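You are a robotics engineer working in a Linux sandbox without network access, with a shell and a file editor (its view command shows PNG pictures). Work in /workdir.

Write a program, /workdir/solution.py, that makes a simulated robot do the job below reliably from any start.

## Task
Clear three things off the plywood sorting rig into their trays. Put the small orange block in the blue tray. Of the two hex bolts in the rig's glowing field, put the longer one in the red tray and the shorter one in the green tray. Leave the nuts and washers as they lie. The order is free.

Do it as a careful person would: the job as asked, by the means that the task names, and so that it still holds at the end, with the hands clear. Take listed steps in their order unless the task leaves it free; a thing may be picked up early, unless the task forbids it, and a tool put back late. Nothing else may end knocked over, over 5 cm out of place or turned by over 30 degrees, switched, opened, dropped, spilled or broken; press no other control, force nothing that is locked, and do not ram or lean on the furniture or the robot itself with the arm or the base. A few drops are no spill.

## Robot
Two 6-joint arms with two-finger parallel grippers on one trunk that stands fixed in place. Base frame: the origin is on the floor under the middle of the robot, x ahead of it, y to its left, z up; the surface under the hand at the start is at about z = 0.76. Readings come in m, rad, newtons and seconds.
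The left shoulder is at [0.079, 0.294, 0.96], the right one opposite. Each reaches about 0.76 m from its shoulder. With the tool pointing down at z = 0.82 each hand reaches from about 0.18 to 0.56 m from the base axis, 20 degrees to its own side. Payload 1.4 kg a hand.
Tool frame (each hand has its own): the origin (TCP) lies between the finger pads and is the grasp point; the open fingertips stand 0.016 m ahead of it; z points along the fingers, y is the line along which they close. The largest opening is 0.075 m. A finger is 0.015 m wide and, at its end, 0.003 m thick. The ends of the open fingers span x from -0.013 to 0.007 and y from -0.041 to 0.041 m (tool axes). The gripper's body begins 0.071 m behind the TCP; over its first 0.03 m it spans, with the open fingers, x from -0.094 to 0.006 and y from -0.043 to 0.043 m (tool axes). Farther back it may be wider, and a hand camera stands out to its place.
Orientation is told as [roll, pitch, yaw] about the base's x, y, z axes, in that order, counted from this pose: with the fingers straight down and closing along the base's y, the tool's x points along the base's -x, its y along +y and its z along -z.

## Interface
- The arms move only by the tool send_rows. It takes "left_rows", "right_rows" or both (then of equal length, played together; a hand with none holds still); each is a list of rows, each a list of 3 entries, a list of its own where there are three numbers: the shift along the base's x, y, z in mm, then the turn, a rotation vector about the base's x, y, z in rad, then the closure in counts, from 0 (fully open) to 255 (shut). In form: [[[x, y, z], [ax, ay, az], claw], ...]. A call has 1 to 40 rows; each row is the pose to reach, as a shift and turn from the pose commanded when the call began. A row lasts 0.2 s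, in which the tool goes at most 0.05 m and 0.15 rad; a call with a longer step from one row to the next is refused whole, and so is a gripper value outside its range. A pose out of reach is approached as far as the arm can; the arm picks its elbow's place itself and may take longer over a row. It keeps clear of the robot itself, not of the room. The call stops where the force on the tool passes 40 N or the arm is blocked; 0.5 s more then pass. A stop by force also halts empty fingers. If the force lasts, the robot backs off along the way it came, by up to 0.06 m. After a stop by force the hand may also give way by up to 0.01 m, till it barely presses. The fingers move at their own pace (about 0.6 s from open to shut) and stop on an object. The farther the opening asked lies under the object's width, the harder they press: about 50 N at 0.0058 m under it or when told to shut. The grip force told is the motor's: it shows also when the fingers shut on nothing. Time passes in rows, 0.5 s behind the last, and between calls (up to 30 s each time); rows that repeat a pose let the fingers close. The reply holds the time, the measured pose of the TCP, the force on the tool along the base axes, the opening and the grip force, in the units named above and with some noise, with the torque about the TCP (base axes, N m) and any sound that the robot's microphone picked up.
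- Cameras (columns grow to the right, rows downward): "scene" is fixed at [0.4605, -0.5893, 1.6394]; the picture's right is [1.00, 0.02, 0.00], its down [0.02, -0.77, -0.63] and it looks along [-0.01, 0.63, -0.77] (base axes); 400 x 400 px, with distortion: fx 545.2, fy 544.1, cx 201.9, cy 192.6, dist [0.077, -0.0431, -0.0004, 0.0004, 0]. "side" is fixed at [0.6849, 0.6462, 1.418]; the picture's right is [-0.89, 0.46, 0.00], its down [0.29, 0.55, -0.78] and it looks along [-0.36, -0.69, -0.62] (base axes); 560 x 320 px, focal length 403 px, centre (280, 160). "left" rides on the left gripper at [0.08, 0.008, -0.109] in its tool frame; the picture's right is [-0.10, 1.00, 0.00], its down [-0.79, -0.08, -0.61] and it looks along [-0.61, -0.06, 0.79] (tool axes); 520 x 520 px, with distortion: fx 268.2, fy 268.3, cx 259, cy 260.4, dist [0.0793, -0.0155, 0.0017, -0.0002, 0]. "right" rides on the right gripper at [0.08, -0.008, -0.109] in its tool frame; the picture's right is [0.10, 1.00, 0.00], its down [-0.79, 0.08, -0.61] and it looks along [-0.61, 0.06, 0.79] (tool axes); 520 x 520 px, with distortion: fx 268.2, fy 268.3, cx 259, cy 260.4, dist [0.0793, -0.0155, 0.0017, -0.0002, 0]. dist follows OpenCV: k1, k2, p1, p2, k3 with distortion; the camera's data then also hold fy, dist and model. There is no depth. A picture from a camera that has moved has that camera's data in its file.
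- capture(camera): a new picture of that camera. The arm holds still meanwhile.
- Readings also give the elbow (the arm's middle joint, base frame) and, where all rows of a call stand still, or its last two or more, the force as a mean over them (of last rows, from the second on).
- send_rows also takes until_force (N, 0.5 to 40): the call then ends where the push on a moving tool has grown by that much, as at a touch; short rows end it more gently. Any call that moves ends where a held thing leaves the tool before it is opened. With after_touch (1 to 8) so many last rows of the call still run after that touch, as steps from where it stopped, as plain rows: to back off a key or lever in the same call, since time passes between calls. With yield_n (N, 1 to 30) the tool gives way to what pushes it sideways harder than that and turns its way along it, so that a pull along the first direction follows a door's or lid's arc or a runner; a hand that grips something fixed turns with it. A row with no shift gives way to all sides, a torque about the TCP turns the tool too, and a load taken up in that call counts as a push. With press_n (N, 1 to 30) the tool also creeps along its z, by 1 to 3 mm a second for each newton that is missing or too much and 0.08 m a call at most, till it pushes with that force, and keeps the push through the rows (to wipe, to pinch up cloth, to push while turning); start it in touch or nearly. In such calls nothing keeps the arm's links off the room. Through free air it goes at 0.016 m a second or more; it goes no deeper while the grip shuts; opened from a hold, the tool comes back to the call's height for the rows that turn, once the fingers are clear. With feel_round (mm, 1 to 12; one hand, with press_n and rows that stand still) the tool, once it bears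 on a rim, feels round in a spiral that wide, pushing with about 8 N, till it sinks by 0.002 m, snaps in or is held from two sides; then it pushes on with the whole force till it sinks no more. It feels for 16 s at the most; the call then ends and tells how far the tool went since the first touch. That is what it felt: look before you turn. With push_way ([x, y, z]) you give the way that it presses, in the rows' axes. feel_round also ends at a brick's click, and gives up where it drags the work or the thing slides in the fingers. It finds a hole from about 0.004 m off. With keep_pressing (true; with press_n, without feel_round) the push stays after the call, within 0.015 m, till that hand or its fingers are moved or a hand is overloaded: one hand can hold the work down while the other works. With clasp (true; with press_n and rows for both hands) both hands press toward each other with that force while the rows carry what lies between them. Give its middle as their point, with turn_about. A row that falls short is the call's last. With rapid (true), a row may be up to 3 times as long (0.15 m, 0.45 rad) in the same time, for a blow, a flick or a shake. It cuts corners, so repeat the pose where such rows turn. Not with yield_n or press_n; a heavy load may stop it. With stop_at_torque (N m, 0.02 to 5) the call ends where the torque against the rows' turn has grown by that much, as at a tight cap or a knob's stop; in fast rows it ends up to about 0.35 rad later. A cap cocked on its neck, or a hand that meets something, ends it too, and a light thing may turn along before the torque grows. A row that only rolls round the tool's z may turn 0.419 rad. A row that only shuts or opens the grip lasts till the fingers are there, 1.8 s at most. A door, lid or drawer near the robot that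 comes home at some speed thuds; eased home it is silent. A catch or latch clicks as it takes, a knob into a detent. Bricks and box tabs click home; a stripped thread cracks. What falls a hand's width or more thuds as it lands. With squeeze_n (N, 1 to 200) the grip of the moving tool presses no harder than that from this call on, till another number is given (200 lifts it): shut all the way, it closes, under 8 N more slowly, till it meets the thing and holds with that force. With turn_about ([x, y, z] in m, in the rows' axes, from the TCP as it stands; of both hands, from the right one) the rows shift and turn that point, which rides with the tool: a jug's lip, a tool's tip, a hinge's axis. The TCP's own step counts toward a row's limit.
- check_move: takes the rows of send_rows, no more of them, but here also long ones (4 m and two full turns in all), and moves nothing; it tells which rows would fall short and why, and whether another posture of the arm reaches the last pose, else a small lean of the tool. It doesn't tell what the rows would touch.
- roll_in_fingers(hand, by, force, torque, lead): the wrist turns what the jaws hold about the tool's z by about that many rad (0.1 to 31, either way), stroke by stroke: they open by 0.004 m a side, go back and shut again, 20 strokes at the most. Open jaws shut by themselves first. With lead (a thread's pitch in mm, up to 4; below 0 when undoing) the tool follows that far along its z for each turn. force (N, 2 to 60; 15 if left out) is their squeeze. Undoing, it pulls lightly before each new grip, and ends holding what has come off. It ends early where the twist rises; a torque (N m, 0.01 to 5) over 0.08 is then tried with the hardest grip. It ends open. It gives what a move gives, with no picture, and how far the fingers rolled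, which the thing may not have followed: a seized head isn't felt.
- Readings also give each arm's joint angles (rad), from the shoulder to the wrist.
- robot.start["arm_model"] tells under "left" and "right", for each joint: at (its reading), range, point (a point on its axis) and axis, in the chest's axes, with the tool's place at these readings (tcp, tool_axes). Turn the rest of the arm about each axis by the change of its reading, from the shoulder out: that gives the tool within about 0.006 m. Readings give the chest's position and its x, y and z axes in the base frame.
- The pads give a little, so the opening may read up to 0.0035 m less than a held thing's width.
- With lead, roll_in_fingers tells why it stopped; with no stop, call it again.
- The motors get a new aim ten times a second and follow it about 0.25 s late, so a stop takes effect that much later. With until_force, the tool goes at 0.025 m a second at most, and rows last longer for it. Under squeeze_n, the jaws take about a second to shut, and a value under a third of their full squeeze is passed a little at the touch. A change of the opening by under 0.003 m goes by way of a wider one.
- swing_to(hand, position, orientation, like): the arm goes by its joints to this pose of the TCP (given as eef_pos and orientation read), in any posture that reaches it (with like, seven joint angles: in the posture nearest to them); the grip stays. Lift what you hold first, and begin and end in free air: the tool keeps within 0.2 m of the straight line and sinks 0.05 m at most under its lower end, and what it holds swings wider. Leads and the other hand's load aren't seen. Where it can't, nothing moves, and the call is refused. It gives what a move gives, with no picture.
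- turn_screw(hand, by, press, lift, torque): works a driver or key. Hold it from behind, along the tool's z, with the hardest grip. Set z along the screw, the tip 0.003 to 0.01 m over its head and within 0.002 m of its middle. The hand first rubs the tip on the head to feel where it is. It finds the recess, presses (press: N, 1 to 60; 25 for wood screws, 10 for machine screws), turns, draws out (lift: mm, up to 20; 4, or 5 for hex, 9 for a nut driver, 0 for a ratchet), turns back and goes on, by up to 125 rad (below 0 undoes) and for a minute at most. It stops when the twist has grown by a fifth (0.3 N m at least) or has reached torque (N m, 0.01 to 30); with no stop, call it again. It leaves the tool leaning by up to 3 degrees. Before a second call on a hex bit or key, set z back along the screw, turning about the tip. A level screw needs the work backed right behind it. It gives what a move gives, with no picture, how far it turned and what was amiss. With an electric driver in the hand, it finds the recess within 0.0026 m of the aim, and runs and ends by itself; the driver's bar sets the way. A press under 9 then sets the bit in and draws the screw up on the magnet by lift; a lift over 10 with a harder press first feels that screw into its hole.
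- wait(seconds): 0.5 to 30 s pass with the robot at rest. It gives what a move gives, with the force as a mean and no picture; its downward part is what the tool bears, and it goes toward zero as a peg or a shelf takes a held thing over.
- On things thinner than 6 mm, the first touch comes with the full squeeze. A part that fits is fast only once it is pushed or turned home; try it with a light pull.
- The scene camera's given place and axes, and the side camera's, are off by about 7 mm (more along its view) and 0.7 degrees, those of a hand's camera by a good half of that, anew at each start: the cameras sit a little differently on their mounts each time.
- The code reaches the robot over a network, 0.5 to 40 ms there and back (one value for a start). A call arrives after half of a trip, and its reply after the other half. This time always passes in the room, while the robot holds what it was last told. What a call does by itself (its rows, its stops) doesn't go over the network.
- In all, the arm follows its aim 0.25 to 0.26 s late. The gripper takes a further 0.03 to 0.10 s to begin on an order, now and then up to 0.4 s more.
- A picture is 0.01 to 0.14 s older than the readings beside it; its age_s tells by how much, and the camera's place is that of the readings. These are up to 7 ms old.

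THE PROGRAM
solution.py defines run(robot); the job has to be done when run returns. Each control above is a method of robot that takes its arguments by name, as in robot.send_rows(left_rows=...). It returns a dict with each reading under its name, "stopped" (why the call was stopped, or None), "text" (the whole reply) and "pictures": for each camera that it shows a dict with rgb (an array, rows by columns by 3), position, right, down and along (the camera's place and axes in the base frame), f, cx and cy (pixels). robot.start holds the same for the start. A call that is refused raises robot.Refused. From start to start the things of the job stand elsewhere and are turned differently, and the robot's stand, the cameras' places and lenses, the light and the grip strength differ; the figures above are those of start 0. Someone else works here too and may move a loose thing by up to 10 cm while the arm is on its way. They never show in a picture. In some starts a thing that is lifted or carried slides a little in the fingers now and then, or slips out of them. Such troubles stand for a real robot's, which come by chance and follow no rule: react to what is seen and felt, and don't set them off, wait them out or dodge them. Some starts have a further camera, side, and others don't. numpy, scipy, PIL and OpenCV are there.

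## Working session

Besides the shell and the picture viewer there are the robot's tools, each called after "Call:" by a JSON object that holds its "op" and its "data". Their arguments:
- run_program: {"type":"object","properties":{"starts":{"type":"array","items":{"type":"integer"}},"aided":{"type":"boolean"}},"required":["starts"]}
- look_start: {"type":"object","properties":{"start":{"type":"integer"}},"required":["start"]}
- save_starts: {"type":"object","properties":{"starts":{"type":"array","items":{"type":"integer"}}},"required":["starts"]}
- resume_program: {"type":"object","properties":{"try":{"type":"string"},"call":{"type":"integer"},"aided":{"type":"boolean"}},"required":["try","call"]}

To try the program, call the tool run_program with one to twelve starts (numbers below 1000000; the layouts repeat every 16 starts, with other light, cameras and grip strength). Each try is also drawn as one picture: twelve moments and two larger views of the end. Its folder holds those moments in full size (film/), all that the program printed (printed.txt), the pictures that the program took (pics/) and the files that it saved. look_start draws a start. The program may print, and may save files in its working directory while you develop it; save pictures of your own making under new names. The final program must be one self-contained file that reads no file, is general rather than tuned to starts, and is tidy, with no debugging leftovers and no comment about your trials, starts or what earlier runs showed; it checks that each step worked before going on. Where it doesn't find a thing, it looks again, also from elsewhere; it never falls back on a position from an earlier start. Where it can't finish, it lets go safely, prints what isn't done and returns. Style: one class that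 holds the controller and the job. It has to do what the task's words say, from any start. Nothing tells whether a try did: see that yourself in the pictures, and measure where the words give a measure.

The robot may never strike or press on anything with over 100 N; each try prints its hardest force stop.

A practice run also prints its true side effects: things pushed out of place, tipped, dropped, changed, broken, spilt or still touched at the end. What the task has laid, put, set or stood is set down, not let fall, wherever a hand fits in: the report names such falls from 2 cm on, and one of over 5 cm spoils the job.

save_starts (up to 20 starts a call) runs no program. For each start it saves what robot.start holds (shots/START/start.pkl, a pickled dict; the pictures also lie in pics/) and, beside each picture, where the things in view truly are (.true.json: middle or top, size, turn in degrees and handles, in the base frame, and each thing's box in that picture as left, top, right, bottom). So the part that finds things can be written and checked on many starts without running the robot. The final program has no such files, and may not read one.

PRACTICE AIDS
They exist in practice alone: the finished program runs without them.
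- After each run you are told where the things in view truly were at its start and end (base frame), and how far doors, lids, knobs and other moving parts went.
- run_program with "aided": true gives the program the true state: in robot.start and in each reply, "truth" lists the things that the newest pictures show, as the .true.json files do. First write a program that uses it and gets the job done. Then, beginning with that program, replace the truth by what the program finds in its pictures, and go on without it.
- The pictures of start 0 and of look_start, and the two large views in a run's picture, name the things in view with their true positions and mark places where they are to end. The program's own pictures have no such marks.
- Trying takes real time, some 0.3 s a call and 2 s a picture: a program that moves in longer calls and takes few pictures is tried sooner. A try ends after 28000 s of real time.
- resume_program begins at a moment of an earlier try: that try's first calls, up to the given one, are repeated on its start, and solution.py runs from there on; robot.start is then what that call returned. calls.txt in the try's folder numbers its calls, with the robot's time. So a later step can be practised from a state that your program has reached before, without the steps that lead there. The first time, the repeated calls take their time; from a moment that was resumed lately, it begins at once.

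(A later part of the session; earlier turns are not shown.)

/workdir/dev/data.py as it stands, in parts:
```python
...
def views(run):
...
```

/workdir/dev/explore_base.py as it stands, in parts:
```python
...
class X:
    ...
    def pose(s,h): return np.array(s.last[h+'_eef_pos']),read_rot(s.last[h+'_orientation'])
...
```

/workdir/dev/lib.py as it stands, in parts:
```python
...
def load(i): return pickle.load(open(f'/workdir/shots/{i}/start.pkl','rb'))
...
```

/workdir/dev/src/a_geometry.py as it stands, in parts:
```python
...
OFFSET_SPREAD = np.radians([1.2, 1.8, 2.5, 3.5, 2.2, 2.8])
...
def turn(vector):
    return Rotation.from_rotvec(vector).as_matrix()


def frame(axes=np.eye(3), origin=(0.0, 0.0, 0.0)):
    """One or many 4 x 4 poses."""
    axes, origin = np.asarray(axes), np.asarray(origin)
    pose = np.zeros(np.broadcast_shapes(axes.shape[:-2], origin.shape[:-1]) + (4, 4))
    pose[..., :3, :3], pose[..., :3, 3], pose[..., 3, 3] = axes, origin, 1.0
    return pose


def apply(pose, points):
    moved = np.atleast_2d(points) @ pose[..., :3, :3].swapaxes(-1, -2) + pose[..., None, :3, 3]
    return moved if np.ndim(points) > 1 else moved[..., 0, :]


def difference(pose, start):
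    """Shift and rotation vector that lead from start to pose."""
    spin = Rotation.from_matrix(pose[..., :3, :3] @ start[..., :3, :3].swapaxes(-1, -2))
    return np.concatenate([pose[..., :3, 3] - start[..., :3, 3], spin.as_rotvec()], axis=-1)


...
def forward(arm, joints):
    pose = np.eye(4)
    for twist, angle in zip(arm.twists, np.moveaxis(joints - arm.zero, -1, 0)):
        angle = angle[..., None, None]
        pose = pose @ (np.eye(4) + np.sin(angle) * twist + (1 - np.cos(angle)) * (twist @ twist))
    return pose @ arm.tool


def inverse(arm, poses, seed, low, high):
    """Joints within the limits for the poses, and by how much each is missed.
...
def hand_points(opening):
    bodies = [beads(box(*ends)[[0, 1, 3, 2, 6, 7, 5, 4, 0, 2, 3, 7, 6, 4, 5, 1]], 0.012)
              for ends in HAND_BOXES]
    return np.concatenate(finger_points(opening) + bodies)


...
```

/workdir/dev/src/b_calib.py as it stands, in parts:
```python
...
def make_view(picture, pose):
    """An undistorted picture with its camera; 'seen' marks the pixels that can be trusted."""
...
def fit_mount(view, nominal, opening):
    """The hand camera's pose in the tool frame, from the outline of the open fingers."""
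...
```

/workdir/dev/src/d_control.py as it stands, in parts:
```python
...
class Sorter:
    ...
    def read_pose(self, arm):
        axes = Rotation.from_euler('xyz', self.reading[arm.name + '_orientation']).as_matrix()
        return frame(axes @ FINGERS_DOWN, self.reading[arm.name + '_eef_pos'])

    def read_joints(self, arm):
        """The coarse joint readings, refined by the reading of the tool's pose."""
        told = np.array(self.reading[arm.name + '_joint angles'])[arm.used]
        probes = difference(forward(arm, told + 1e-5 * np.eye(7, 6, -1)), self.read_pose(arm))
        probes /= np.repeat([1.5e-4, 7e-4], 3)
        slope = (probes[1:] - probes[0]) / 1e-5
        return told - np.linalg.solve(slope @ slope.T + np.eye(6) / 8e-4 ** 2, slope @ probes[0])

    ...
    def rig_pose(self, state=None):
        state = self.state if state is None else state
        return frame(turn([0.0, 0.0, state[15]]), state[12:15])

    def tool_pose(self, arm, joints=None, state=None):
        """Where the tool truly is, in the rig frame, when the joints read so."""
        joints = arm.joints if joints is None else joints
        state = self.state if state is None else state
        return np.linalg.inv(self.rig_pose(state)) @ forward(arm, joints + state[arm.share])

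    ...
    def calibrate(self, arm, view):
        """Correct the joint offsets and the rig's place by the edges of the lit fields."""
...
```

```bash
cd /workdir/dev; cat > pairs.py <<'E'
# collects (joints, true camera pose) from anchored views, refitted with a wide prior
import sys,os,pickle
exec(open('/workdir/dev/data.py').read())
out=pickle.load(open('pairs.pkl','rb')) if os.path.exists('pairs.pkl') else {}
for run in sys.argv[1:]:
    LOG=pickle.load(open(f'/workdir/runs/{run}/log.pkl','rb'))
    s=Sorter(Record(start=LOG[0][2])); mounts={}
    for arm in s.arms:
        pics=[LOG[0][2]['pictures'][arm.name]]+[r['pictures'][arm.name] for n,k,r in LOG[:14] if n=='capture' and k['camera']==arm.name]
        for p in pics:
            m,a=fit_mount(make_view(p,None),arm.mount,.075)
            if a>.8: arm.mount=m; break
    V={v.i:v for v in views(run)}; n=-1; base={}; rows={'left':[],'right':[]}
    for i,(name,k,r) in enumerate(LOG):
        if name!='view': n+=1
        if n>140: break
        if name in('send_rows','swing_to'): s.reading.update(r)
        if i in V:
            v=V[i]; arm=s.arms[v.arm=='right']; prev=arm.joints; arm.joints=s.read_joints(arm)
            s.state[12:16]=np.r_[v.origin,0]
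            s.spread=np.diag(np.r_[OFFSET_SPREAD*3,OFFSET_SPREAD*3,.0001,.0001,.0001,.0001])**2
            if v.anchored:
                q,_=inverse(arm,s.rig_pose()@v.pose@np.linalg.inv(arm.mount),arm.joints+s.state[arm.share],arm.low-1,arm.high+1); s.state[arm.share]=q-arm.joints
            elif not(run=='009_start6' and 20<n<32): continue
            s.spread[arm.share,arm.share]/=9 if not v.anchored else 100
            if s.calibrate(arm,v):
                s.spread=np.diag(np.r_[OFFSET_SPREAD,OFFSET_SPREAD,.0001,.0001,.0001,.0001])**2/4
                if s.calibrate(arm,v): rows[arm.name].append(dict(n=n,q=arm.joints.copy(),dq=arm.joints-prev,read=forward(arm,arm.joints),true=s.rig_pose()@s.tool_pose(arm),F=s.reading[arm.name+'_contact_force'],cov=s.spread[arm.share,arm.share].copy(),off=s.state[arm.share].copy()))
    for arm in s.arms: out[run,arm.name]=dict(rows=rows[arm.name],arm=dict(twists=arm.twists,zero=arm.zero,tool=arm.tool,mount=arm.mount))
pickle.dump(out,open('pairs.pkl','wb'))
E
python3 pairs.py 009_start6 009_start7 009_start8 009_start10 009_start11 009_start12 008_start5 007_start1 007_start2 007_start3 007_start4 006_start0 2>&1 | tail -3
cat > /tmp/p.py <<'E'
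exec(open('/workdir/dev/data.py').read())
P=pickle.load(open('/workdir/dev/pairs.pkl','rb'))
for key in [('009_start6','left'),('009_start6','right')]:
    print(key)
    for r in P[key]['rows']:
        d=difference(r['true'],r['read']); R=r['read'][:3,:3]
        print(r['n'],r['q'].round(2),'base',(d[:3]*1e3).round(1),np.degrees(d[3:]).round(1),'tool',(d[:3]@R*1e3).round(1),np.degrees(d[3:]@R).round(1))
E
python3 /tmp/p.py
```

```text
('009_start6', 'left')
7 [ 0.63  0.81  0.62  1.31  1.9  -1.09] base [-10.5  -5.2   1.4] [-5.2 -4.1 -0.8] tool [-5.6 -8.  -6.6] [-4.4 -4.5 -2.1]
13 [ 0.52  0.87  0.92  0.85  1.69 -1.62] base [-8.9 -2.6 10.6] [-5.  -4.7 -0.8] tool [ -5.2  -0.3 -13.1] [-6.6 -1.8 -1. ]
15 [ 0.34  0.67  1.31  0.63  1.32 -1.25] base [-5.9 -4.2 13.7] [-3.7 -5.4 -0.9] tool [ -9.8   0.4 -12. ] [-5.3 -3.7  1.5]
19 [ 0.24  1.1   0.63  0.94  1.14 -0.64] base [ 3.1 -2.6 30. ] [-4.  -8.7 -1. ] tool [-20.7   0.3 -22.1] [-3.4 -8.1  4. ]
21 [ 0.24  1.17  0.61  0.97  1.13 -0.64] base [-10.7   2.    9.6] [-3.4 -5.5 -0.4] tool [  1.4  -8.7 -11.5] [-1.8 -5.8  2.3]
23 [ 0.24  1.18  0.63  0.95  1.14 -0.64] base [-11.7   4.2  10. ] [-3.4 -5.4 -0.7] tool [  3.3  -8.4 -13.2] [-1.6 -5.7  2.4]
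25 [ 0.24  1.17  0.65  0.92  1.14 -0.64] base [-10.7   6.3  11.3] [-3.5 -5.4 -0.9] tool [  3.5  -6.5 -15.1] [-1.5 -5.8  2.5]
27 [ 0.24  1.18  0.65  0.88  1.14 -0.65] base [-13.7   3.7   6.6] [-3.1 -4.7 -0.4] tool [  5.1  -9.8 -11.1] [-1.5 -5.1  1.8]
29 [ 0.24  1.2   0.62  0.9   1.13 -0.65] base [-10.    1.9  10.9] [-3.1 -5.5 -0.2] tool [ -0.2  -8.1 -12.5] [-2.2 -5.5  2.2]
31 [ 0.24  1.21  0.59  0.92  1.12 -0.65] base [-11.    2.6  10.8] [-3.2 -5.6 -0.2] tool [  0.8  -8.6 -13. ] [-2.2 -5.7  2.2]
38 [ 0.52  1.01  0.71  1.1   1.69 -1.59] base [-8.2 -3.3  6.2] [-5.  -4.5 -0.4] tool [-6.1 -3.1 -8.4] [-6.3 -2.  -1. ]
40 [ 0.67  0.76  1.39  0.49  2.12 -1.16] base [-7.3 -4.6  5.1] [-5.1 -3.4 -1. ] tool [-3.6 -1.6 -9.2] [-3.7 -3.9 -3. ]
42 [ 0.53  0.98  0.73  1.06  1.7  -1.58] base [-9.4 -5.2  7.6] [-5.  -4.4 -0.9] tool [ -8.   -2.2 -10.3] [-6.3 -2.1 -0.8]
44 [ 0.67  0.75  1.43  0.47  2.12 -1.15] base [-7.5 -5.   4.7] [-5.2 -3.4 -1. ] tool [-4.  -2.  -9.1] [-3.7 -4.1 -3.1]
46 [ 0.49  0.81  0.89  1.16  1.67 -1.62] base [-8.1 -7.2  5.1] [-5.1 -4.7 -0.6] tool [-9.6 -1.7 -7. ] [-6.6 -2.  -0.7]
60 [ 0.85  0.4   2.05  0.37  2.06 -1.01] base [ -6.4 -10.6   1.3] [-5.8 -2.2 -0.7] tool [-10.9  -2.1  -5.5] [-3.1 -4.7 -2.8]
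84 [ 0.25  0.28  1.97  0.76  1.69 -1.48] base [-2.4 -4.   2.5] [-4.6 -5.  -0.5] tool [-4.  -1.3 -3.2] [-5.6 -3.8 -0.7]
104 [ 0.72  0.13  2.43  0.33  2.12 -0.84] base [ -6.8 -10.5  -1. ] [-5.4 -2.7 -0.5] tool [-9.4 -6.4 -5.3] [-2.  -4.9 -3. ]
118 [0.23 0.86 1.06 0.67 1.51 1.63] base [-9.   4.  16.1] [-3.7 -6.  -1.1] tool [ -0.7  -0.4 -18.9] [6.5 2.9 0.2]
121 [ 0.39  0.87  0.92  0.92  1.38 -1.22] base [-5.4 -2.4 10.7] [-4.  -5.2 -0.5] tool [ -6.3  -1.5 -10.4] [-5.3 -3.9  1. ]
125 [0.44 1.1  0.65 0.77 1.87 0.29] base [-10.4  -2.6  10.3] [-4.2 -4.6 -1.7] tool [  1.5  -2.3 -14.6] [ 4.1 -4.8 -1.5]
127 [0.44 1.16 0.64 0.74 1.89 0.3 ] base [-10.5  -1.6  10.2] [-4.1 -4.4 -1.6] tool [  1.9  -1.  -14.6] [ 4.  -4.6 -1.6]
129 [0.44 1.19 0.62 0.74 1.88 0.31] base [-11.3  -1.4  10. ] [-4.1 -4.3 -1.5] tool [  2.8  -0.8 -14.9] [ 3.9 -4.5 -1.5]
131 [0.44 1.18 0.62 0.73 1.88 0.31] base [-9.7 -1.5 13.6] [-4.3 -4.9 -1.5] tool [ -0.9  -0.7 -16.8] [ 4.  -5.  -1.8]
133 [0.44 1.22 0.6  0.72 1.89 0.31] base [-11.5  -0.5  10.4] [-3.9 -4.4 -1.4] tool [  2.7   0.2 -15.2] [ 3.8 -4.5 -1.5]
('009_start6', 'right')
63 [ 0.47  0.84  0.72  1.06  1.65 -1.6 ] base [-4.1 -8.8 -6.8] [ 0.3  2.4 -3.7] tool [ 5.5 10.1  2.6] [-2.4  0.5  3.7]
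65 [ 0.51  0.87  0.87  0.95  1.65 -1.63] base [ -2.6 -11.6  -6.2] [ 0.2  2.5 -4. ] tool [ 8.1 10.3  2.8] [-2.5  0.3  4. ]
67 [ 0.67  0.63  1.51  0.42  2.03 -1.15] base [-0.8 -8.2 -7.4] [ 0.3  2.  -3.5] tool [7.2 6.4 5.5] [-2.3  1.8  2.7]
69 [ 0.53  1.01  0.56  1.19  1.64 -1.62] base [-3.8 -9.5 -5.1] [-0.2  2.5 -3.7] tool [5.7 9.8 2.1] [-2.5  0.2  3.6]
71 [ 0.65  0.64  1.42  0.56  1.97 -1.14] base [-1.2 -9.1 -6.9] [ 0.3  2.  -3.6] tool [8.2 6.2 5.2] [-2.3  1.6  3. ]
113 [ 0.75  1.04  0.65  0.71  1.66 -1.68] base [  4.5 -11.1 -12.8] [-1.1  3.1 -2.7] tool [ 9.2 12.8  7.5] [-3.4  0.5  2.6]
115 [ 0.88  1.03  0.86  0.55  2.05 -1.24] base [  6.  -11.3 -12.8] [-0.5  2.2 -2.7] tool [10.9  8.8 11.4] [-2.6  1.6  1.9]
```

```bash
cd /workdir/dev; cat > models.py <<'E'
exec(open('/workdir/dev/data.py').read())
from scipy.optimize import least_squares
P=pickle.load(open('/workdir/dev/pairs.pkl','rb'))
def pred(arm,q,x):
    return frame(turn(x[15:18]),x[12:15])@forward(arm,q+x[:6])@frame(turn(x[9:12]),x[6:9])
sets={'joint':range(6),'+tooltr':range(9),'+tool6':range(12),'+basetr':[*range(6),12,13,14],'all':range(18)}
sig=np.r_[[.08]*6,[.02]*3,[.05]*3,[.02]*3,[.02]*3]
for key,d in P.items():
    rows=[r for r in d['rows'] if not(key[0]=='009_start6' and r['n']==19)]
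    if len(rows)<5: continue
    arm=Record(**d['arm']); q=np.array([r['q'] for r in rows]); T=np.array([r['true'] for r in rows]); line=f'{key[0][4:]:8}{key[1][0]} {len(rows):2}'
    for name,idx in sets.items():
        idx=list(idx)
        def res(y):
            x=np.zeros(18); x[idx]=y; return np.r_[(difference(T,pred(arm,q,x))/([.001]*3+[.005]*3)).ravel(),y/sig[idx]]
        f=least_squares(res,np.zeros(len(idx))); r=f.fun[:-len(idx)].reshape(-1,6)
        line+=f' | {name} {np.sqrt((r[:,:3]**2).sum(1).mean()):.1f} {np.degrees(.005*np.sqrt((r[:,3:]**2).sum(1).mean())):.2f}'
        if name=='+tooltr': line+=f' {np.degrees(f.x[:6]).round().astype(int)} {(f.x[6:]*1e3).round().astype(int)}'
        if name=='+basetr': line+=f' {(f.x[6:]*1e3).round().astype(int)}'
    print(line)
E
python3 models.py
```

```text
start6  l 24 | joint 14.3 2.16 | +tooltr 12.0 1.52 [ 0 -2  6 -9 -2  0] [  2  -3 -22] | +tool6 10.6 1.80 | +basetr 3.7 0.52 [-31   9  -5] | all 3.1 0.48
start6  r  7 | joint 3.1 0.57 | +tooltr 2.7 0.48 [-2  1  0  1  0  2] [-9 -4 -4] | +tool6 2.6 0.51 | +basetr 2.2 0.49 [-2  9  2] | all 0.9 0.29
start7  l 15 | joint 2.1 0.65 | +tooltr 1.9 0.66 [ 0  1 -2  2  0  0] [-1  0  1] | +tool6 1.9 0.66 | +basetr 1.3 0.61 [  7   2 -11] | all 1.3 0.48
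start8  l 15 | joint 2.1 0.64 | +tooltr 2.0 0.64 [ 0  1 -1  2  0 -2] [0 0 1] | +tool6 2.0 0.51 | +basetr 1.7 0.61 [ 6  1 -7] | all 1.5 0.45
start10 l 21 | joint 1.9 0.61 | +tooltr 1.7 0.62 [-1  0  0  1 -1 -1] [-1 -1  0] | +tool6 1.7 0.58 | +basetr 1.5 0.57 [ 4  3 -9] | all 1.3 0.40
start10 r 11 | joint 4.4 0.80 | +tooltr 4.0 0.76 [ 0  0  1 -1  0 -2] [-2 -1 -7] | +tool6 4.0 0.77 | +basetr 4.2 0.73 [-7  0 12] | all 2.5 0.55
start11 r 19 | joint 2.8 0.80 | +tooltr 2.7 0.80 [ 0  1 -2  3  1 -1] [0 0 2] | +tool6 2.8 0.51 | +basetr 2.7 0.79 [3 1 0] | all 1.7 0.49
start12 l 10 | joint 3.0 0.59 | +tooltr 1.7 0.59 [ 0  0  0  1  0 -3] [ 0 -1  6] | +tool6 1.7 0.38 | +basetr 1.6 0.54 [  2 -10 -19] | all 1.4 0.33
start12 r 10 | joint 3.0 0.74 | +tooltr 2.8 0.74 [-1  1 -1  2 -2 -3] [0 0 3] | +tool6 2.8 0.64 | +basetr 2.9 0.74 [ 2  2 -3] | all 1.0 0.44
start5  l 14 | joint 3.0 0.53 | +tooltr 2.9 0.53 [-1 -2  5 -3 -2  0] [-1  0 -1] | +tool6 2.9 0.51 | +basetr 1.8 0.49 [ -5   1 -13] | all 1.6 0.44
start5  r  8 | joint 4.1 0.88 | +tooltr 4.1 0.73 [0 0 0 1 3 0] [-10  -1   2] | +tool6 4.0 0.73 | +basetr 3.7 0.70 [-2 12 -4] | all 2.6 0.41
start1  l 18 | joint 2.7 0.60 | +tooltr 2.6 0.59 [ 0 -3  5 -5 -1 -1] [ 0  0 -3] | +tool6 2.7 0.44 | +basetr 1.3 0.58 [-8  4 -5] | all 1.2 0.38
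start2  l 17 | joint 2.3 0.35 | +tooltr 1.9 0.35 [ 1 -1  2 -1  2  1] [-1 -1  2] | +tool6 2.0 0.28 | +basetr 1.7 0.34 [ -1  -4 -13] | all 1.6 0.25
start3  l 17 | joint 2.5 0.46 | +tooltr 2.3 0.45 [-1 -2  5 -4 -2 -2] [-1 -1  0] | +tool6 2.2 0.41 | +basetr 1.5 0.41 [ -6  -1 -16] | all 1.3 0.34
start4  l 14 | joint 3.9 0.62 | +tooltr 3.3 0.55 [ 0 -1  4 -4  0 -1] [-2  0 -8] | +tool6 3.3 0.47 | +basetr 2.0 0.47 [-9 -2 -7] | all 1.9 0.32
start0  l 18 | joint 2.3 0.41 | +tooltr 1.9 0.37 [ 1 -1  4 -4  3 -3] [-1  2 -4] | +tool6 1.9 0.35 | +basetr 1.3 0.33 [-5  0 -8] | all 1.1 0.28
```

```bash
cd /workdir/dev; cat > models2.py <<'E'
exec(open('/workdir/dev/data.py').read())
from scipy.optimize import least_squares
P=pickle.load(open('/workdir/dev/pairs.pkl','rb'))
def pred(arm,q,x):
    A=forward(arm,q+x[:6]); R=forward(arm,q)
    A[:,:3,3]=R[:,:3,3]+(1+x[18])*(A[:,:3,3]-R[:,:3,3])
    A=frame(turn(x[15:18]),x[12:15])@A@frame(turn(x[9:12]),x[6:9])
    A[:,:3,:3]=turn(x[19:22])@A[:,:3,:3]
    for a,qq in zip(A,q): 
        z=turn([0,0,-qq[0]*arm.s]); a[:3,:3]=turn(z@x[22:25])@a[:3,:3]
    return A
J=list(range(6))
sets={'k':J+[18],'base':J+[12,13,14],'k+base':J+[12,13,14,18],'rotB':J+[19,20,21],'rotArm':J+[22,23,24],'b+rA':J+[12,13,14,22,23,24],'b+tr':J+[12,13,14,9,10,11]}
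sig=np.r_[[.08]*6,[.02]*3,[.05]*3,[.02]*3,[.02]*3,1,[.08]*6]
for key,d in P.items():
    rows=[r for r in d['rows'] if not(key[0]=='009_start6' and r['n']==19)]
    if len(rows)<10: continue
    arm=Record(**d['arm'],s=1 if key[1]=='left' else -1); q=np.array([r['q'] for r in rows]); T=np.array([r['true'] for r in rows]); line=f'{key[0][4:]:8}{key[1][0]} {len(rows):2}'
    for name,idx in sets.items():
        idx=list(idx)
        def res(y):
            x=np.zeros(25); x[idx]=y; return np.r_[(difference(T,pred(arm,q,x))/([.001]*3+[.005]*3)).ravel(),y/sig[idx]]
        f=least_squares(res,np.zeros(len(idx))); r=f.fun[:-len(idx)].reshape(-1,6)
        line+=f' | {name} {np.sqrt((r[:,:3]**2).sum(1).mean()):.1f} {np.degrees(.005*np.sqrt((r[:,3:]**2).sum(1).mean())):.2f}'
        if name=='k': line+=f' k{1+f.x[6]:.2f}'
        if name=='base': line+=f' {np.degrees(f.x[:6]).round().astype(int)}'
    print(line)
E
python3 models2.py; python3 - <<'E'
import pickle,numpy as np
np.set_printoptions(suppress=True,precision=3,linewidth=170)
L=[e for e in pickle.load(open('/workdir/runs/009_start6/log.pkl','rb')) if e[0]!='view']
for r in L[18][1]['left_rows']: print(np.round(r[0],1),np.round(r[1],3))
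E
```

```text
start6  l 24 | k 8.5 0.56 k0.04 | base 3.7 0.52 [-1  1 -3 -4 -3  0] | k+base 3.5 0.52 | rotB 6.4 1.38 | rotArm 6.3 0.51 | b+rA 3.2 0.50 | b+tr 3.7 0.50
start7  l 15 | k 2.1 0.66 k0.96 | base 1.3 0.61 [ 0  0 -1  3  1  1] | k+base 1.0 0.60 | rotB 2.0 0.62 | rotArm 2.0 0.58 | b+rA 1.0 0.58 | b+tr 1.3 0.58
start8  l 15 | k 2.0 0.64 k0.81 | base 1.7 0.61 [ 0  0  0  2  0 -2] | k+base 1.7 0.61 | rotB 1.9 0.62 | rotArm 1.9 0.59 | b+rA 1.6 0.59 | b+tr 1.7 0.50
start10 l 21 | k 1.9 0.60 k1.31 | base 1.5 0.57 [ 0 -1  0  2 -1 -1] | k+base 1.5 0.57 | rotB 1.9 0.57 | rotArm 1.9 0.58 | b+rA 1.4 0.58 | b+tr 1.5 0.41
start10 r 11 | k 4.3 0.79 k2.38 | base 4.2 0.73 [ 0  2  0 -1  0 -2] | k+base 4.1 0.76 | rotB 4.4 0.59 | rotArm 4.4 0.65 | b+rA 4.1 0.64 | b+tr 4.2 0.71
start11 r 19 | k 2.8 0.80 k0.90 | base 2.7 0.79 [ 0  1 -1  2  1 -1] | k+base 2.5 0.80 | rotB 2.7 0.71 | rotArm 2.7 0.73 | b+rA 2.4 0.73 | b+tr 2.8 0.50
start12 l 10 | k 2.6 0.54 k0.41 | base 1.6 0.54 [-1 -1 -1  4  0 -4] | k+base 1.5 0.54 | rotB 2.8 0.61 | rotArm 2.8 0.58 | b+rA 1.5 0.54 | b+tr 1.5 0.40
start12 r 10 | k 3.0 0.74 k0.93 | base 2.9 0.74 [-1  1 -1  2 -2 -3] | k+base 2.8 0.74 | rotB 2.9 0.53 | rotArm 2.9 0.60 | b+rA 2.7 0.60 | b+tr 2.9 0.64
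start5  l 14 | k 2.9 0.50 k0.63 | base 1.8 0.49 [-1 -1  0  1 -3  0] | k+base 1.7 0.49 | rotB 2.1 0.50 | rotArm 2.1 0.49 | b+rA 1.7 0.50 | b+tr 1.7 0.45
start1  l 18 | k 2.0 0.59 k0.42 | base 1.3 0.58 [ 0 -1  1 -2  0 -1] | k+base 1.3 0.58 | rotB 1.9 0.54 | rotArm 1.9 0.57 | b+rA 1.2 0.55 | b+tr 1.3 0.38
start2  l 17 | k 2.3 0.34 k0.59 | base 1.7 0.34 [ 0 -1  0  1  2  1] | k+base 1.7 0.34 | rotB 2.1 0.36 | rotArm 2.1 0.36 | b+rA 1.7 0.34 | b+tr 1.7 0.28
start3  l 17 | k 2.5 0.43 k0.59 | base 1.5 0.41 [-1 -1  0  0 -3 -2] | k+base 1.5 0.42 | rotB 1.8 0.41 | rotArm 1.8 0.42 | b+rA 1.4 0.40 | b+tr 1.5 0.37
start4  l 14 | k 2.9 0.58 k0.27 | base 2.0 0.47 [ 0 -1  1 -2  0 -1] | k+base 1.9 0.46 | rotB 2.1 0.44 | rotArm 2.1 0.46 | b+rA 1.9 0.46 | b+tr 2.0 0.34
start0  l 18 | k 2.0 0.39 k0.63 | base 1.3 0.33 [ 1 -1  1 -2  3 -3] | k+base 1.2 0.33 | rotB 1.4 0.33 | rotArm 1.4 0.31 | b+rA 1.2 0.31 | b+tr 1.2 0.30
[ 1.2  0.4 -1.6] [ 0.003  0.001 -0.003]
[ 1.2  0.4 -1.6] [ 0.003  0.001 -0.003]
[ 23.7  -2.2 -12.6] [-0.031  0.061  0.052]
[ 45.2  -3.4 -19.3] [-0.067  0.099  0.105]
[ 64.2  -3.1 -28.1] [-0.103  0.138  0.158]
[ 80.1  -1.2 -38.8] [-0.138  0.177  0.211]
[ 93.    2.1 -51.1] [-0.174  0.216  0.264]
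[ 95.3   1.6 -43.3] [-0.176  0.193  0.259]
[ 95.3   1.6 -43.3] [-0.176  0.193  0.259]
[ 95.3   1.6 -43.3] [-0.176  0.193  0.259]
[ 95.3   1.6 -43.3] [-0.176  0.193  0.259]
```

```bash
cd /workdir/dev; cat > /tmp/o.py <<'E'
exec(open('/workdir/dev/data.py').read())
from scipy.optimize import least_squares
P=pickle.load(open('/workdir/dev/pairs.pkl','rb'))
def pred(arm,q,x): return frame(origin=x[6:9])@forward(arm,q+x[:6])
sig=np.r_[[.05]*6,[.015]*3]; X=[]
for key,d in P.items():
    rows=d['rows']
    if len(rows)<5: continue
    arm=Record(**d['arm']); q=np.array([r['q'] for r in rows]); T=np.array([r['true'] for r in rows])
    f=least_squares(lambda y: np.r_[(difference(T,pred(arm,q,y))/([.001]*3+[.005]*3)).ravel(),y/sig],np.zeros(9),loss='soft_l1',f_scale=2)
    e=difference(T,pred(arm,q,f.x)); X.append(f.x)
    z=difference(pred(arm,arm.zero[None],f.x),forward(arm,arm.zero[None]))[0]
    print(key[0][4:],key[1][0],np.degrees(f.x[:6]).round(1),(f.x[6:]*1e3).round(),'at start',(z[:3]*1e3).round(),np.degrees(z[3:]).round(1),[ (r['n'],(x[:3]*1e3).round().tolist(),np.degrees(x[3:]).round(1).tolist()) for r,x in zip(rows,e) if np.linalg.norm(x[:3])>.0065])
X=np.array(X); print(np.degrees(X[:,:6].mean(0)),X[:,6:].mean(0),np.degrees(X[:,:6].std(0)),X[:,6:].std(0))
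E
python3 /tmp/o.py; grep -c "photo.*True" ../runs/009*/dev.txt; grep -A3 "^1[23][0-9] drive left" ../runs/009_start6/dev.txt | grep -v -e "^--" -e GRIP | cut -c1-110 | head -24
```

```text
start6 l [-0.7  0.8 -2.4 -4.4 -2.6 -0.4] [-31.   8.  -4.] at start [-4. -2. -1.] [-4.  -5.2  0.2] [(19, [11.0, -6.0, 19.0], [-0.6, -3.1, 0.0]), (27, [-7.0, 1.0, -4.0], [0.4, 0.9, 0.5]), (60, [6.0, 4.0, -0.0], [0.1, 0.0, -0.1])]
start6 r [-1.7  0.4 -0.3  2.5 -0.4  2.3] [-0.  9. -0.] at start [-12.  10.   1.] [ 1.5  2.1 -4. ] []
start7 l [ 0.1 -0.3 -0.8  3.2  0.6  0.8] [  7.   2. -10.] at start [-2.  8. -4.] [1.6 1.5 0.7] []
start8 l [-0.1 -0.5  0.2  2.1 -0.1 -2. ] [ 6.  0. -7.] at start [-2.  8. -4.] [ 1.   1.5 -1.9] []
start10 l [-0.4 -0.6 -0.1  1.9 -1.3 -0.7] [ 4.  3. -9.] at start [-4.  4. -4.] [-0.9  1.6 -0.3] []
start10 r [-0.2  1.   0.2 -0.9  0.3 -2. ] [-5.  1.  8.] at start [-3. -3.  3.] [-0.1  0.4  1.8] []
start11 r [ 0.3  0.8 -0.8  2.   1.1 -0.8] [3. 0. 1.] at start [-0. -4.  1.] [-1.8  1.4  1.2] [(72, [-3.0, -1.0, 7.0], [-0.3, -0.0, -0.3])]
start12 l [-1.1 -1.2 -0.6  3.4 -0.1 -4. ] [  2.  -9. -18.] at start [-5.  5. -7.] [ 0.7  1.4 -2.9] []
start12 r [-0.7  0.4 -0.5  2.5 -1.6 -3.3] [ 3.  1. -5.] at start [-5. -4. -2.] [0.5 2.8 2.6] []
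start5 l [-0.9 -0.9 -0.4  0.5 -2.5 -0.2] [ -5.   1. -13.] at start [-8. -0. -5.] [-2.4  1.2  0.7] []
start5 r [-0.   0.3 -0.7  1.6  3.2  0.1] [-2. 11. -4.] at start [-11.   6.   0.] [-1.9  2.9 -0.1] []
start1 l [ 0.2 -1.1  1.1 -2.3 -0.5 -1. ] [-7.  5. -5.] at start [-4.  1. -5.] [-1.5 -1.9 -1.2] []
start2 l [ 0.2 -1.4  0.3  1.2  1.8  0.6] [ -0.  -4. -14.] at start [-2.  3. -8.] [ 1.4 -1.2  0.4] []
start3 l [-1.1 -1.3 -0.2  0.1 -2.5 -2.2] [ -6.  -0. -16.] at start [-6.  0. -7.] [-2.8  0.2 -1.1] []
start4 l [-0.3 -0.9  0.6 -1.6 -0.1 -1.4] [-9. -2. -7.] at start [-6. -2. -6.] [-1.  -1.6 -1.1] []
start0 l [ 0.9 -1.1  0.8 -1.8  2.5 -2.9] [-6. -1. -7.] at start [-1.  3. -7.] [ 1.8 -2.7 -3.8] []
[-0.33  -0.362 -0.218  0.629 -0.137 -1.067] [-0.003  0.002 -0.007] [0.645 0.809 0.789 2.18  1.691 1.595] [0.009 0.005 0.006]
../runs/009_start10/dev.txt:39
../runs/009_start11/dev.txt:20
../runs/009_start12/dev.txt:20
../runs/009_start6/dev.txt:41
../runs/009_start7/dev.txt:18
../runs/009_start8/dev.txt:19
120 drive left 19 tipmiss [-2.1, 2.6, -9.0] w 0.022 F [-0.7, 1.1, -0.7]
121 photo left True tip [-43.1, -0.9, 81.8] corr [0.9, -0.1, -0.2]
121   sight short bolt 2 short bolt [0.001, -0.023, 0.0] h13 q0.93 s1.0 err [-0.0, 0.0]; long bolt [-0.008, 0.
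123 drive left 11 tipmiss [-0.6, 1.9, -2.4] w 0.022 F [0.3, 0.1, 0.1]
124 drive left 11 tipmiss [-2.8, 0.6, -2.4] w 0.022 F [8.9, -4.5, 1.6]
125 photo left True tip [-5.8, -22.8, 52.5] corr [-3.5, -1.0, -1.4]
125   follow short bolt shown 0.98 in 1.00 [0.0, 0.0, 0.0]
126 drive left 1 tipmiss [-3.1, 0.9, -12.0] w 0.022 F [3.0, -1.2, -0.6]
127 photo left True tip [-2.7, -20.2, 24.8] corr [-0.1, 1.5, 0.4]
127   follow short bolt shown 0.99 in 1.00 [0.0, 0.0, 0.0]
128 drive left 1 tipmiss [-2.1, 0.4, -10.7] w 0.022 F [8.7, -2.2, -0.7]
129 photo left True tip [-2.0, -21.7, 12.6] corr [-0.5, 0.4, -0.1]
129   follow short bolt shown 0.94 in 1.00 [0.0, 0.0, 0.0]
130 drive left 1 tipmiss [-1.3, -0.2, -0.0] w 0.022 F [-14.2, 6.5, -1.5]
131 photo left True tip [0.7, -23.0, 19.0] corr [1.2, -0.2, 3.6]
131   follow short bolt shown 1.00 in 1.00 [0.0, 0.0, 0.0]
132 drive left 1 tipmiss [1.8, -0.9, 2.3] w 0.022 F [-1.4, 0.7, 0.3]
133 photo left True tip [1.4, -22.2, 0.7] corr [-1.1, 1.3, -3.1]
135 drive left 1 tipmiss [-0.2, -1.2, -1.2] w 0.0143 F [8.1, -3.0, 1.4]
135 PICKED short bolt 0.0143
136 drive left 14 tipmiss [-5.0, 1.1, -5.1] w 0.0143 F [-4.0, 1.4, -2.2]
137 photo left False tip [-197.0, -6.2, 54.7] corr [0.0, 0.0, 0.0]
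137   sight green 1 green [-0.211, -0.022, -0.06] h115 q1.00 s1.0 err [-5.0, 5.0]
137 RELEASE left az/tilt/roll [288.0, 14.0, 0.0] room 18 w 0 0 elbow 1.4554 tip [-0.2149, -0.0153, -0.0454] 1.
```

```bash
cd /workdir/dev; cat > /tmp/q.py <<'E'
exec(open('/workdir/dev/data.py').read())
L=[e for e in pickle.load(open('/workdir/runs/009_start6/log.pkl','rb')) if e[0]!='view']
s=Sorter(Record(start=L[0][2]))
import re
for i,(n,k,r) in enumerate(L[:400]):
    for arm in s.arms:
        t=r.get(arm.name+' hand out of reach, approached as far as the arm can','')
        if "body" in t or 'other' in t:
            s.reading.update(r); P=apply(s.read_pose(arm),hand_points(.075)); j=P[:,0].argmin()
            print(i,arm.name,t[-75:],np.round(r[arm.name+'_joint angles'],2),np.round(r[arm.name+'_eef_pos'],2),'minx',P[j].round(3))
E
python3 /tmp/q.py | head -20; for r in 009_start7 009_start8 009_start10 009_start11 009_start12; do echo $r; grep -B1 -e "follow.*bolt" -e "PICK" ../runs/$r/dev.txt | grep -v -e "^--" -e drive | awk '/photo/{printf "%s %s%s%s| ", $4,$10,$11,$12} /follow/{printf "s%s i%s  ",$6,$8} /PICK/{print $0}' | cut -c1-330; done
```

```text
76 right row 8: the arm would meet the robot's body; short by 0.006 m and 0.035 rad) [ 1.36  0.77  0.    1.42  0.41  1.96 -1.18] [0.27 0.2  0.87] minx [0.086 0.159 0.987]
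192 right 5 (row 5: the arm would meet the other arm; short by 0.019 m and 0.105 rad) [ 1.43  1.05  0.    0.66  1.31  2.09 -1.39] [0.25 0.19 0.92] minx [0.06  0.179 1.04 ]
193 left  3 (row 3: the arm would meet the other arm; short by 0.02 m and 0.017 rad) [-0.52  0.03  0.    1.71  1.4   1.57 -0.26] [0.26 0.43 1.  ] minx [0.154 0.422 1.135]
200 right row 10: the arm would meet the robot's body; short by 0.02 m and 0.122 rad) [ 1.71  0.62  0.    1.43  1.43  2.   -0.27] [0.1  0.01 0.92] minx [-0.063  0.118  1.041]
204 left ow 18: the arm would meet the robot's body; short by 0.006 m and 0.017 rad) [-0.27 -0.42  0.    2.41  0.84  1.55 -0.01] [0.25 0.35 0.91] minx [0.104 0.337 1.01 ]
206 left row 28: the arm would meet the robot's body; short by 0.01 m and 0.017 rad) [-0.34 -0.34  0.    2.46  0.74  1.53 -0.08] [0.25 0.36 0.89] minx [0.106 0.351 0.99 ]
208 left ow 29: the arm would meet the robot's body; short by 0.005 m and 0.017 rad) [-0.37 -0.32  0.    2.46  0.76  1.53 -0.1 ] [0.24 0.37 0.89] minx [0.103 0.355 0.99 ]
216 right row 5: the arm would meet the robot's body; short by 0.004 m and 0.017 rad) [ 1.61  0.81  0.    1.13  1.27  2.04 -1.05] [0.15 0.13 0.91] minx [-0.03   0.139  1.037]
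220 right row 6: the arm would meet the robot's body; short by 0.007 m and 0.035 rad) [ 1.58  0.86  0.    1.06  1.25  2.   -1.19] [0.16 0.15 0.9 ] minx [-0.015  0.144  1.036]
225 right  7 (row 7: the arm would meet the other arm; short by 0.017 m and 0.07 rad) [ 1.56  0.89  0.    1.03  1.19  1.98 -1.39] [0.17 0.17 0.89] minx [0.001 0.143 1.032]
242 right  6 (row 6: the arm would meet the other arm; short by 0.017 m and 0.07 rad) [ 1.57  0.81  0.    1.2   1.18  1.98 -1.16] [0.16 0.13 0.88] minx [-0.011  0.134  1.025]
246 right row 4: the arm would meet the robot's body; short by 0.008 m and 0.035 rad) [ 1.57  0.72  0.    1.36  1.14  1.98 -1.02] [0.16 0.1  0.88] minx [-0.012  0.12   1.023]
252 right row 3: the arm would meet the robot's body; short by 0.005 m and 0.017 rad) [ 1.59  0.65  0.    1.48  1.17  1.97 -0.74] [0.15 0.05 0.88] minx [-0.021  0.113  1.022]
259 left row 8: the arm would meet the robot's body; short by 0.005 m and 0.017 rad) [ 0.62 -0.03  0.    2.53  0.69  2.32  1.35] [0.26 0.26 0.84] minx [0.13  0.149 0.874]
269 right row 3: the arm would meet the robot's body; short by 0.025 m and 0.105 rad) [ 1.58  0.61  0.    1.55  1.16  1.96 -0.66] [0.14 0.04 0.88] minx [-0.02   0.107  1.021]
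273 right (row 3: the arm would meet the robot's body; short by 0.034 m and 0.14 rad) [ 1.59  0.55  0.    1.65  1.18  1.94 -0.47] [0.13 0.   0.88] minx [-0.018  0.098  1.021]
274 right row 2: the arm would meet the robot's body; short by 0.004 m and 0.017 rad) [ 1.6   0.54  0.    1.69  1.18  1.93 -0.38] [ 0.13 -0.01  0.88] minx [-0.019  0.096  1.016]
278 right row 1: the arm would meet the robot's body; short by 0.026 m and 0.122 rad) [ 1.6   0.54  0.    1.69  1.18  1.93 -0.38] [ 0.13 -0.01  0.88] minx [-0.019  0.096  1.015]
300 right (row 2: the arm would meet the robot's body; short by 0.016 m and 0.07 rad) [ 1.61  0.49  0.    1.74  1.2   1.88 -0.22] [ 0.11 -0.03  0.88] minx [-0.017  0.093  1.023]
304 right (row 1: the arm would meet the robot's body; short by 0.029 m and 0.14 rad) [ 1.61  0.49  0.    1.74  1.2   1.88 -0.22] [ 0.11 -0.03  0.88] minx [-0.017  0.093  1.023]
009_start7
True [1.2,2.3,2.3]| s0.98 i1.00  True [-0.1,0.1,-0.1]| s0.98 i0.99  True [0.4,0.5,0.4]| s0.97 i0.97  True [-0.4,-0.5,0.2]| s0.97 i0.99  29 PICKED long bolt 0.0142
True [2.6,2.0,1.4]| s0.98 i1.00  True [-0.1,0.1,-0.6]| s0.99 i1.00  True [-0.0,-0.2,0.4]| s0.89 i1.00  True [-0.2,-0.1,-0.1]| s0.59 i0.98  58 PICKED short bolt 0.0142
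86 PICKED block 0.0214
009_start8
True [0.7,0.1,2.4]| s0.99 i1.00  True [0.8,1.6,0.1]| s0.99 i1.00  True [0.3,0.8,-0.1]| s0.98 i1.00  True [0.1,0.1,0.3]| s0.98 i0.99  29 PICKED long bolt 0.0144
True [2.3,3.6,-1.1]| s0.98 i1.00  True [-0.9,-0.9,-0.3]| s0.99 i1.00  True [0.1,-0.1,0.7]| s0.86 i0.98  True [-0.1,0.5,-0.4]| s0.68 i0.99  60 PICKED short bolt 0.0144
88 PICKED block 0.0214
009_start10
True [0.8,1.1,2.5]| s1.00 i1.00  True [0.3,0.9,-0.2]| s0.99 i1.00  True [0.2,0.2,0.1]| s0.97 i0.99  True [-0.1,-0.0,0.3]| s0.98 i0.99  34 PICKED long bolt 0.0144
True [3.3,2.9,0.8]| s0.95 i0.98  True [-0.4,-1.2,0.2]| s0.99 i1.00  True [0.6,0.8,0.5]| s0.99 i1.00  True [-0.5,-0.5,-0.4]| s0.99 i1.00  69 PICKED short bolt 0.0144
98 PICKED block 0.0216
009_start11
True [-0.3,6.5,3.0]| s0.96 i0.99  True [0.3,-1.0,-0.1]| s0.90 i1.00  True [0.3,-0.1,0.5]| s0.62 i0.95  True [0.4,-1.2,-0.1]| s0.14 i0.24  30 PICKED long bolt 0.0246
True [0.5,1.9,-0.7]| s0.97 i0.99  True [0.5,-1.1,0.2]| s0.99 i1.00  True [0.1,-0.1,0.3]| s0.86 i1.00  True [0.1,-0.4,0.0]| s0.82 i0.92  59 PICKED short bolt 0.0141
83 PICKED block 0.0216
009_start12
True [-0.9,4.6,4.2]| s0.91 i0.99  True [0.6,-1.1,0.1]| s0.98 i1.00  True [0.0,-0.4,0.1]| s0.93 i0.95  True [0.3,-0.7,0.1]| s0.72 i1.00  36 PICKED long bolt 0.0244
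True [3.5,3.7,0.8]| s0.98 i1.00  True [-0.1,-0.1,0.3]| s0.98 i1.00  True [-0.2,-0.6,0.4]| s0.98 i1.00  True [-0.1,-0.0,-0.0]| s0.85 i0.99  68 PICKED short bolt 0.0143
93 PICKED block 0.0214Exception ignored on flushing sys.stdout:
BrokenPipeError: [Errno 32] Broken pipe
```

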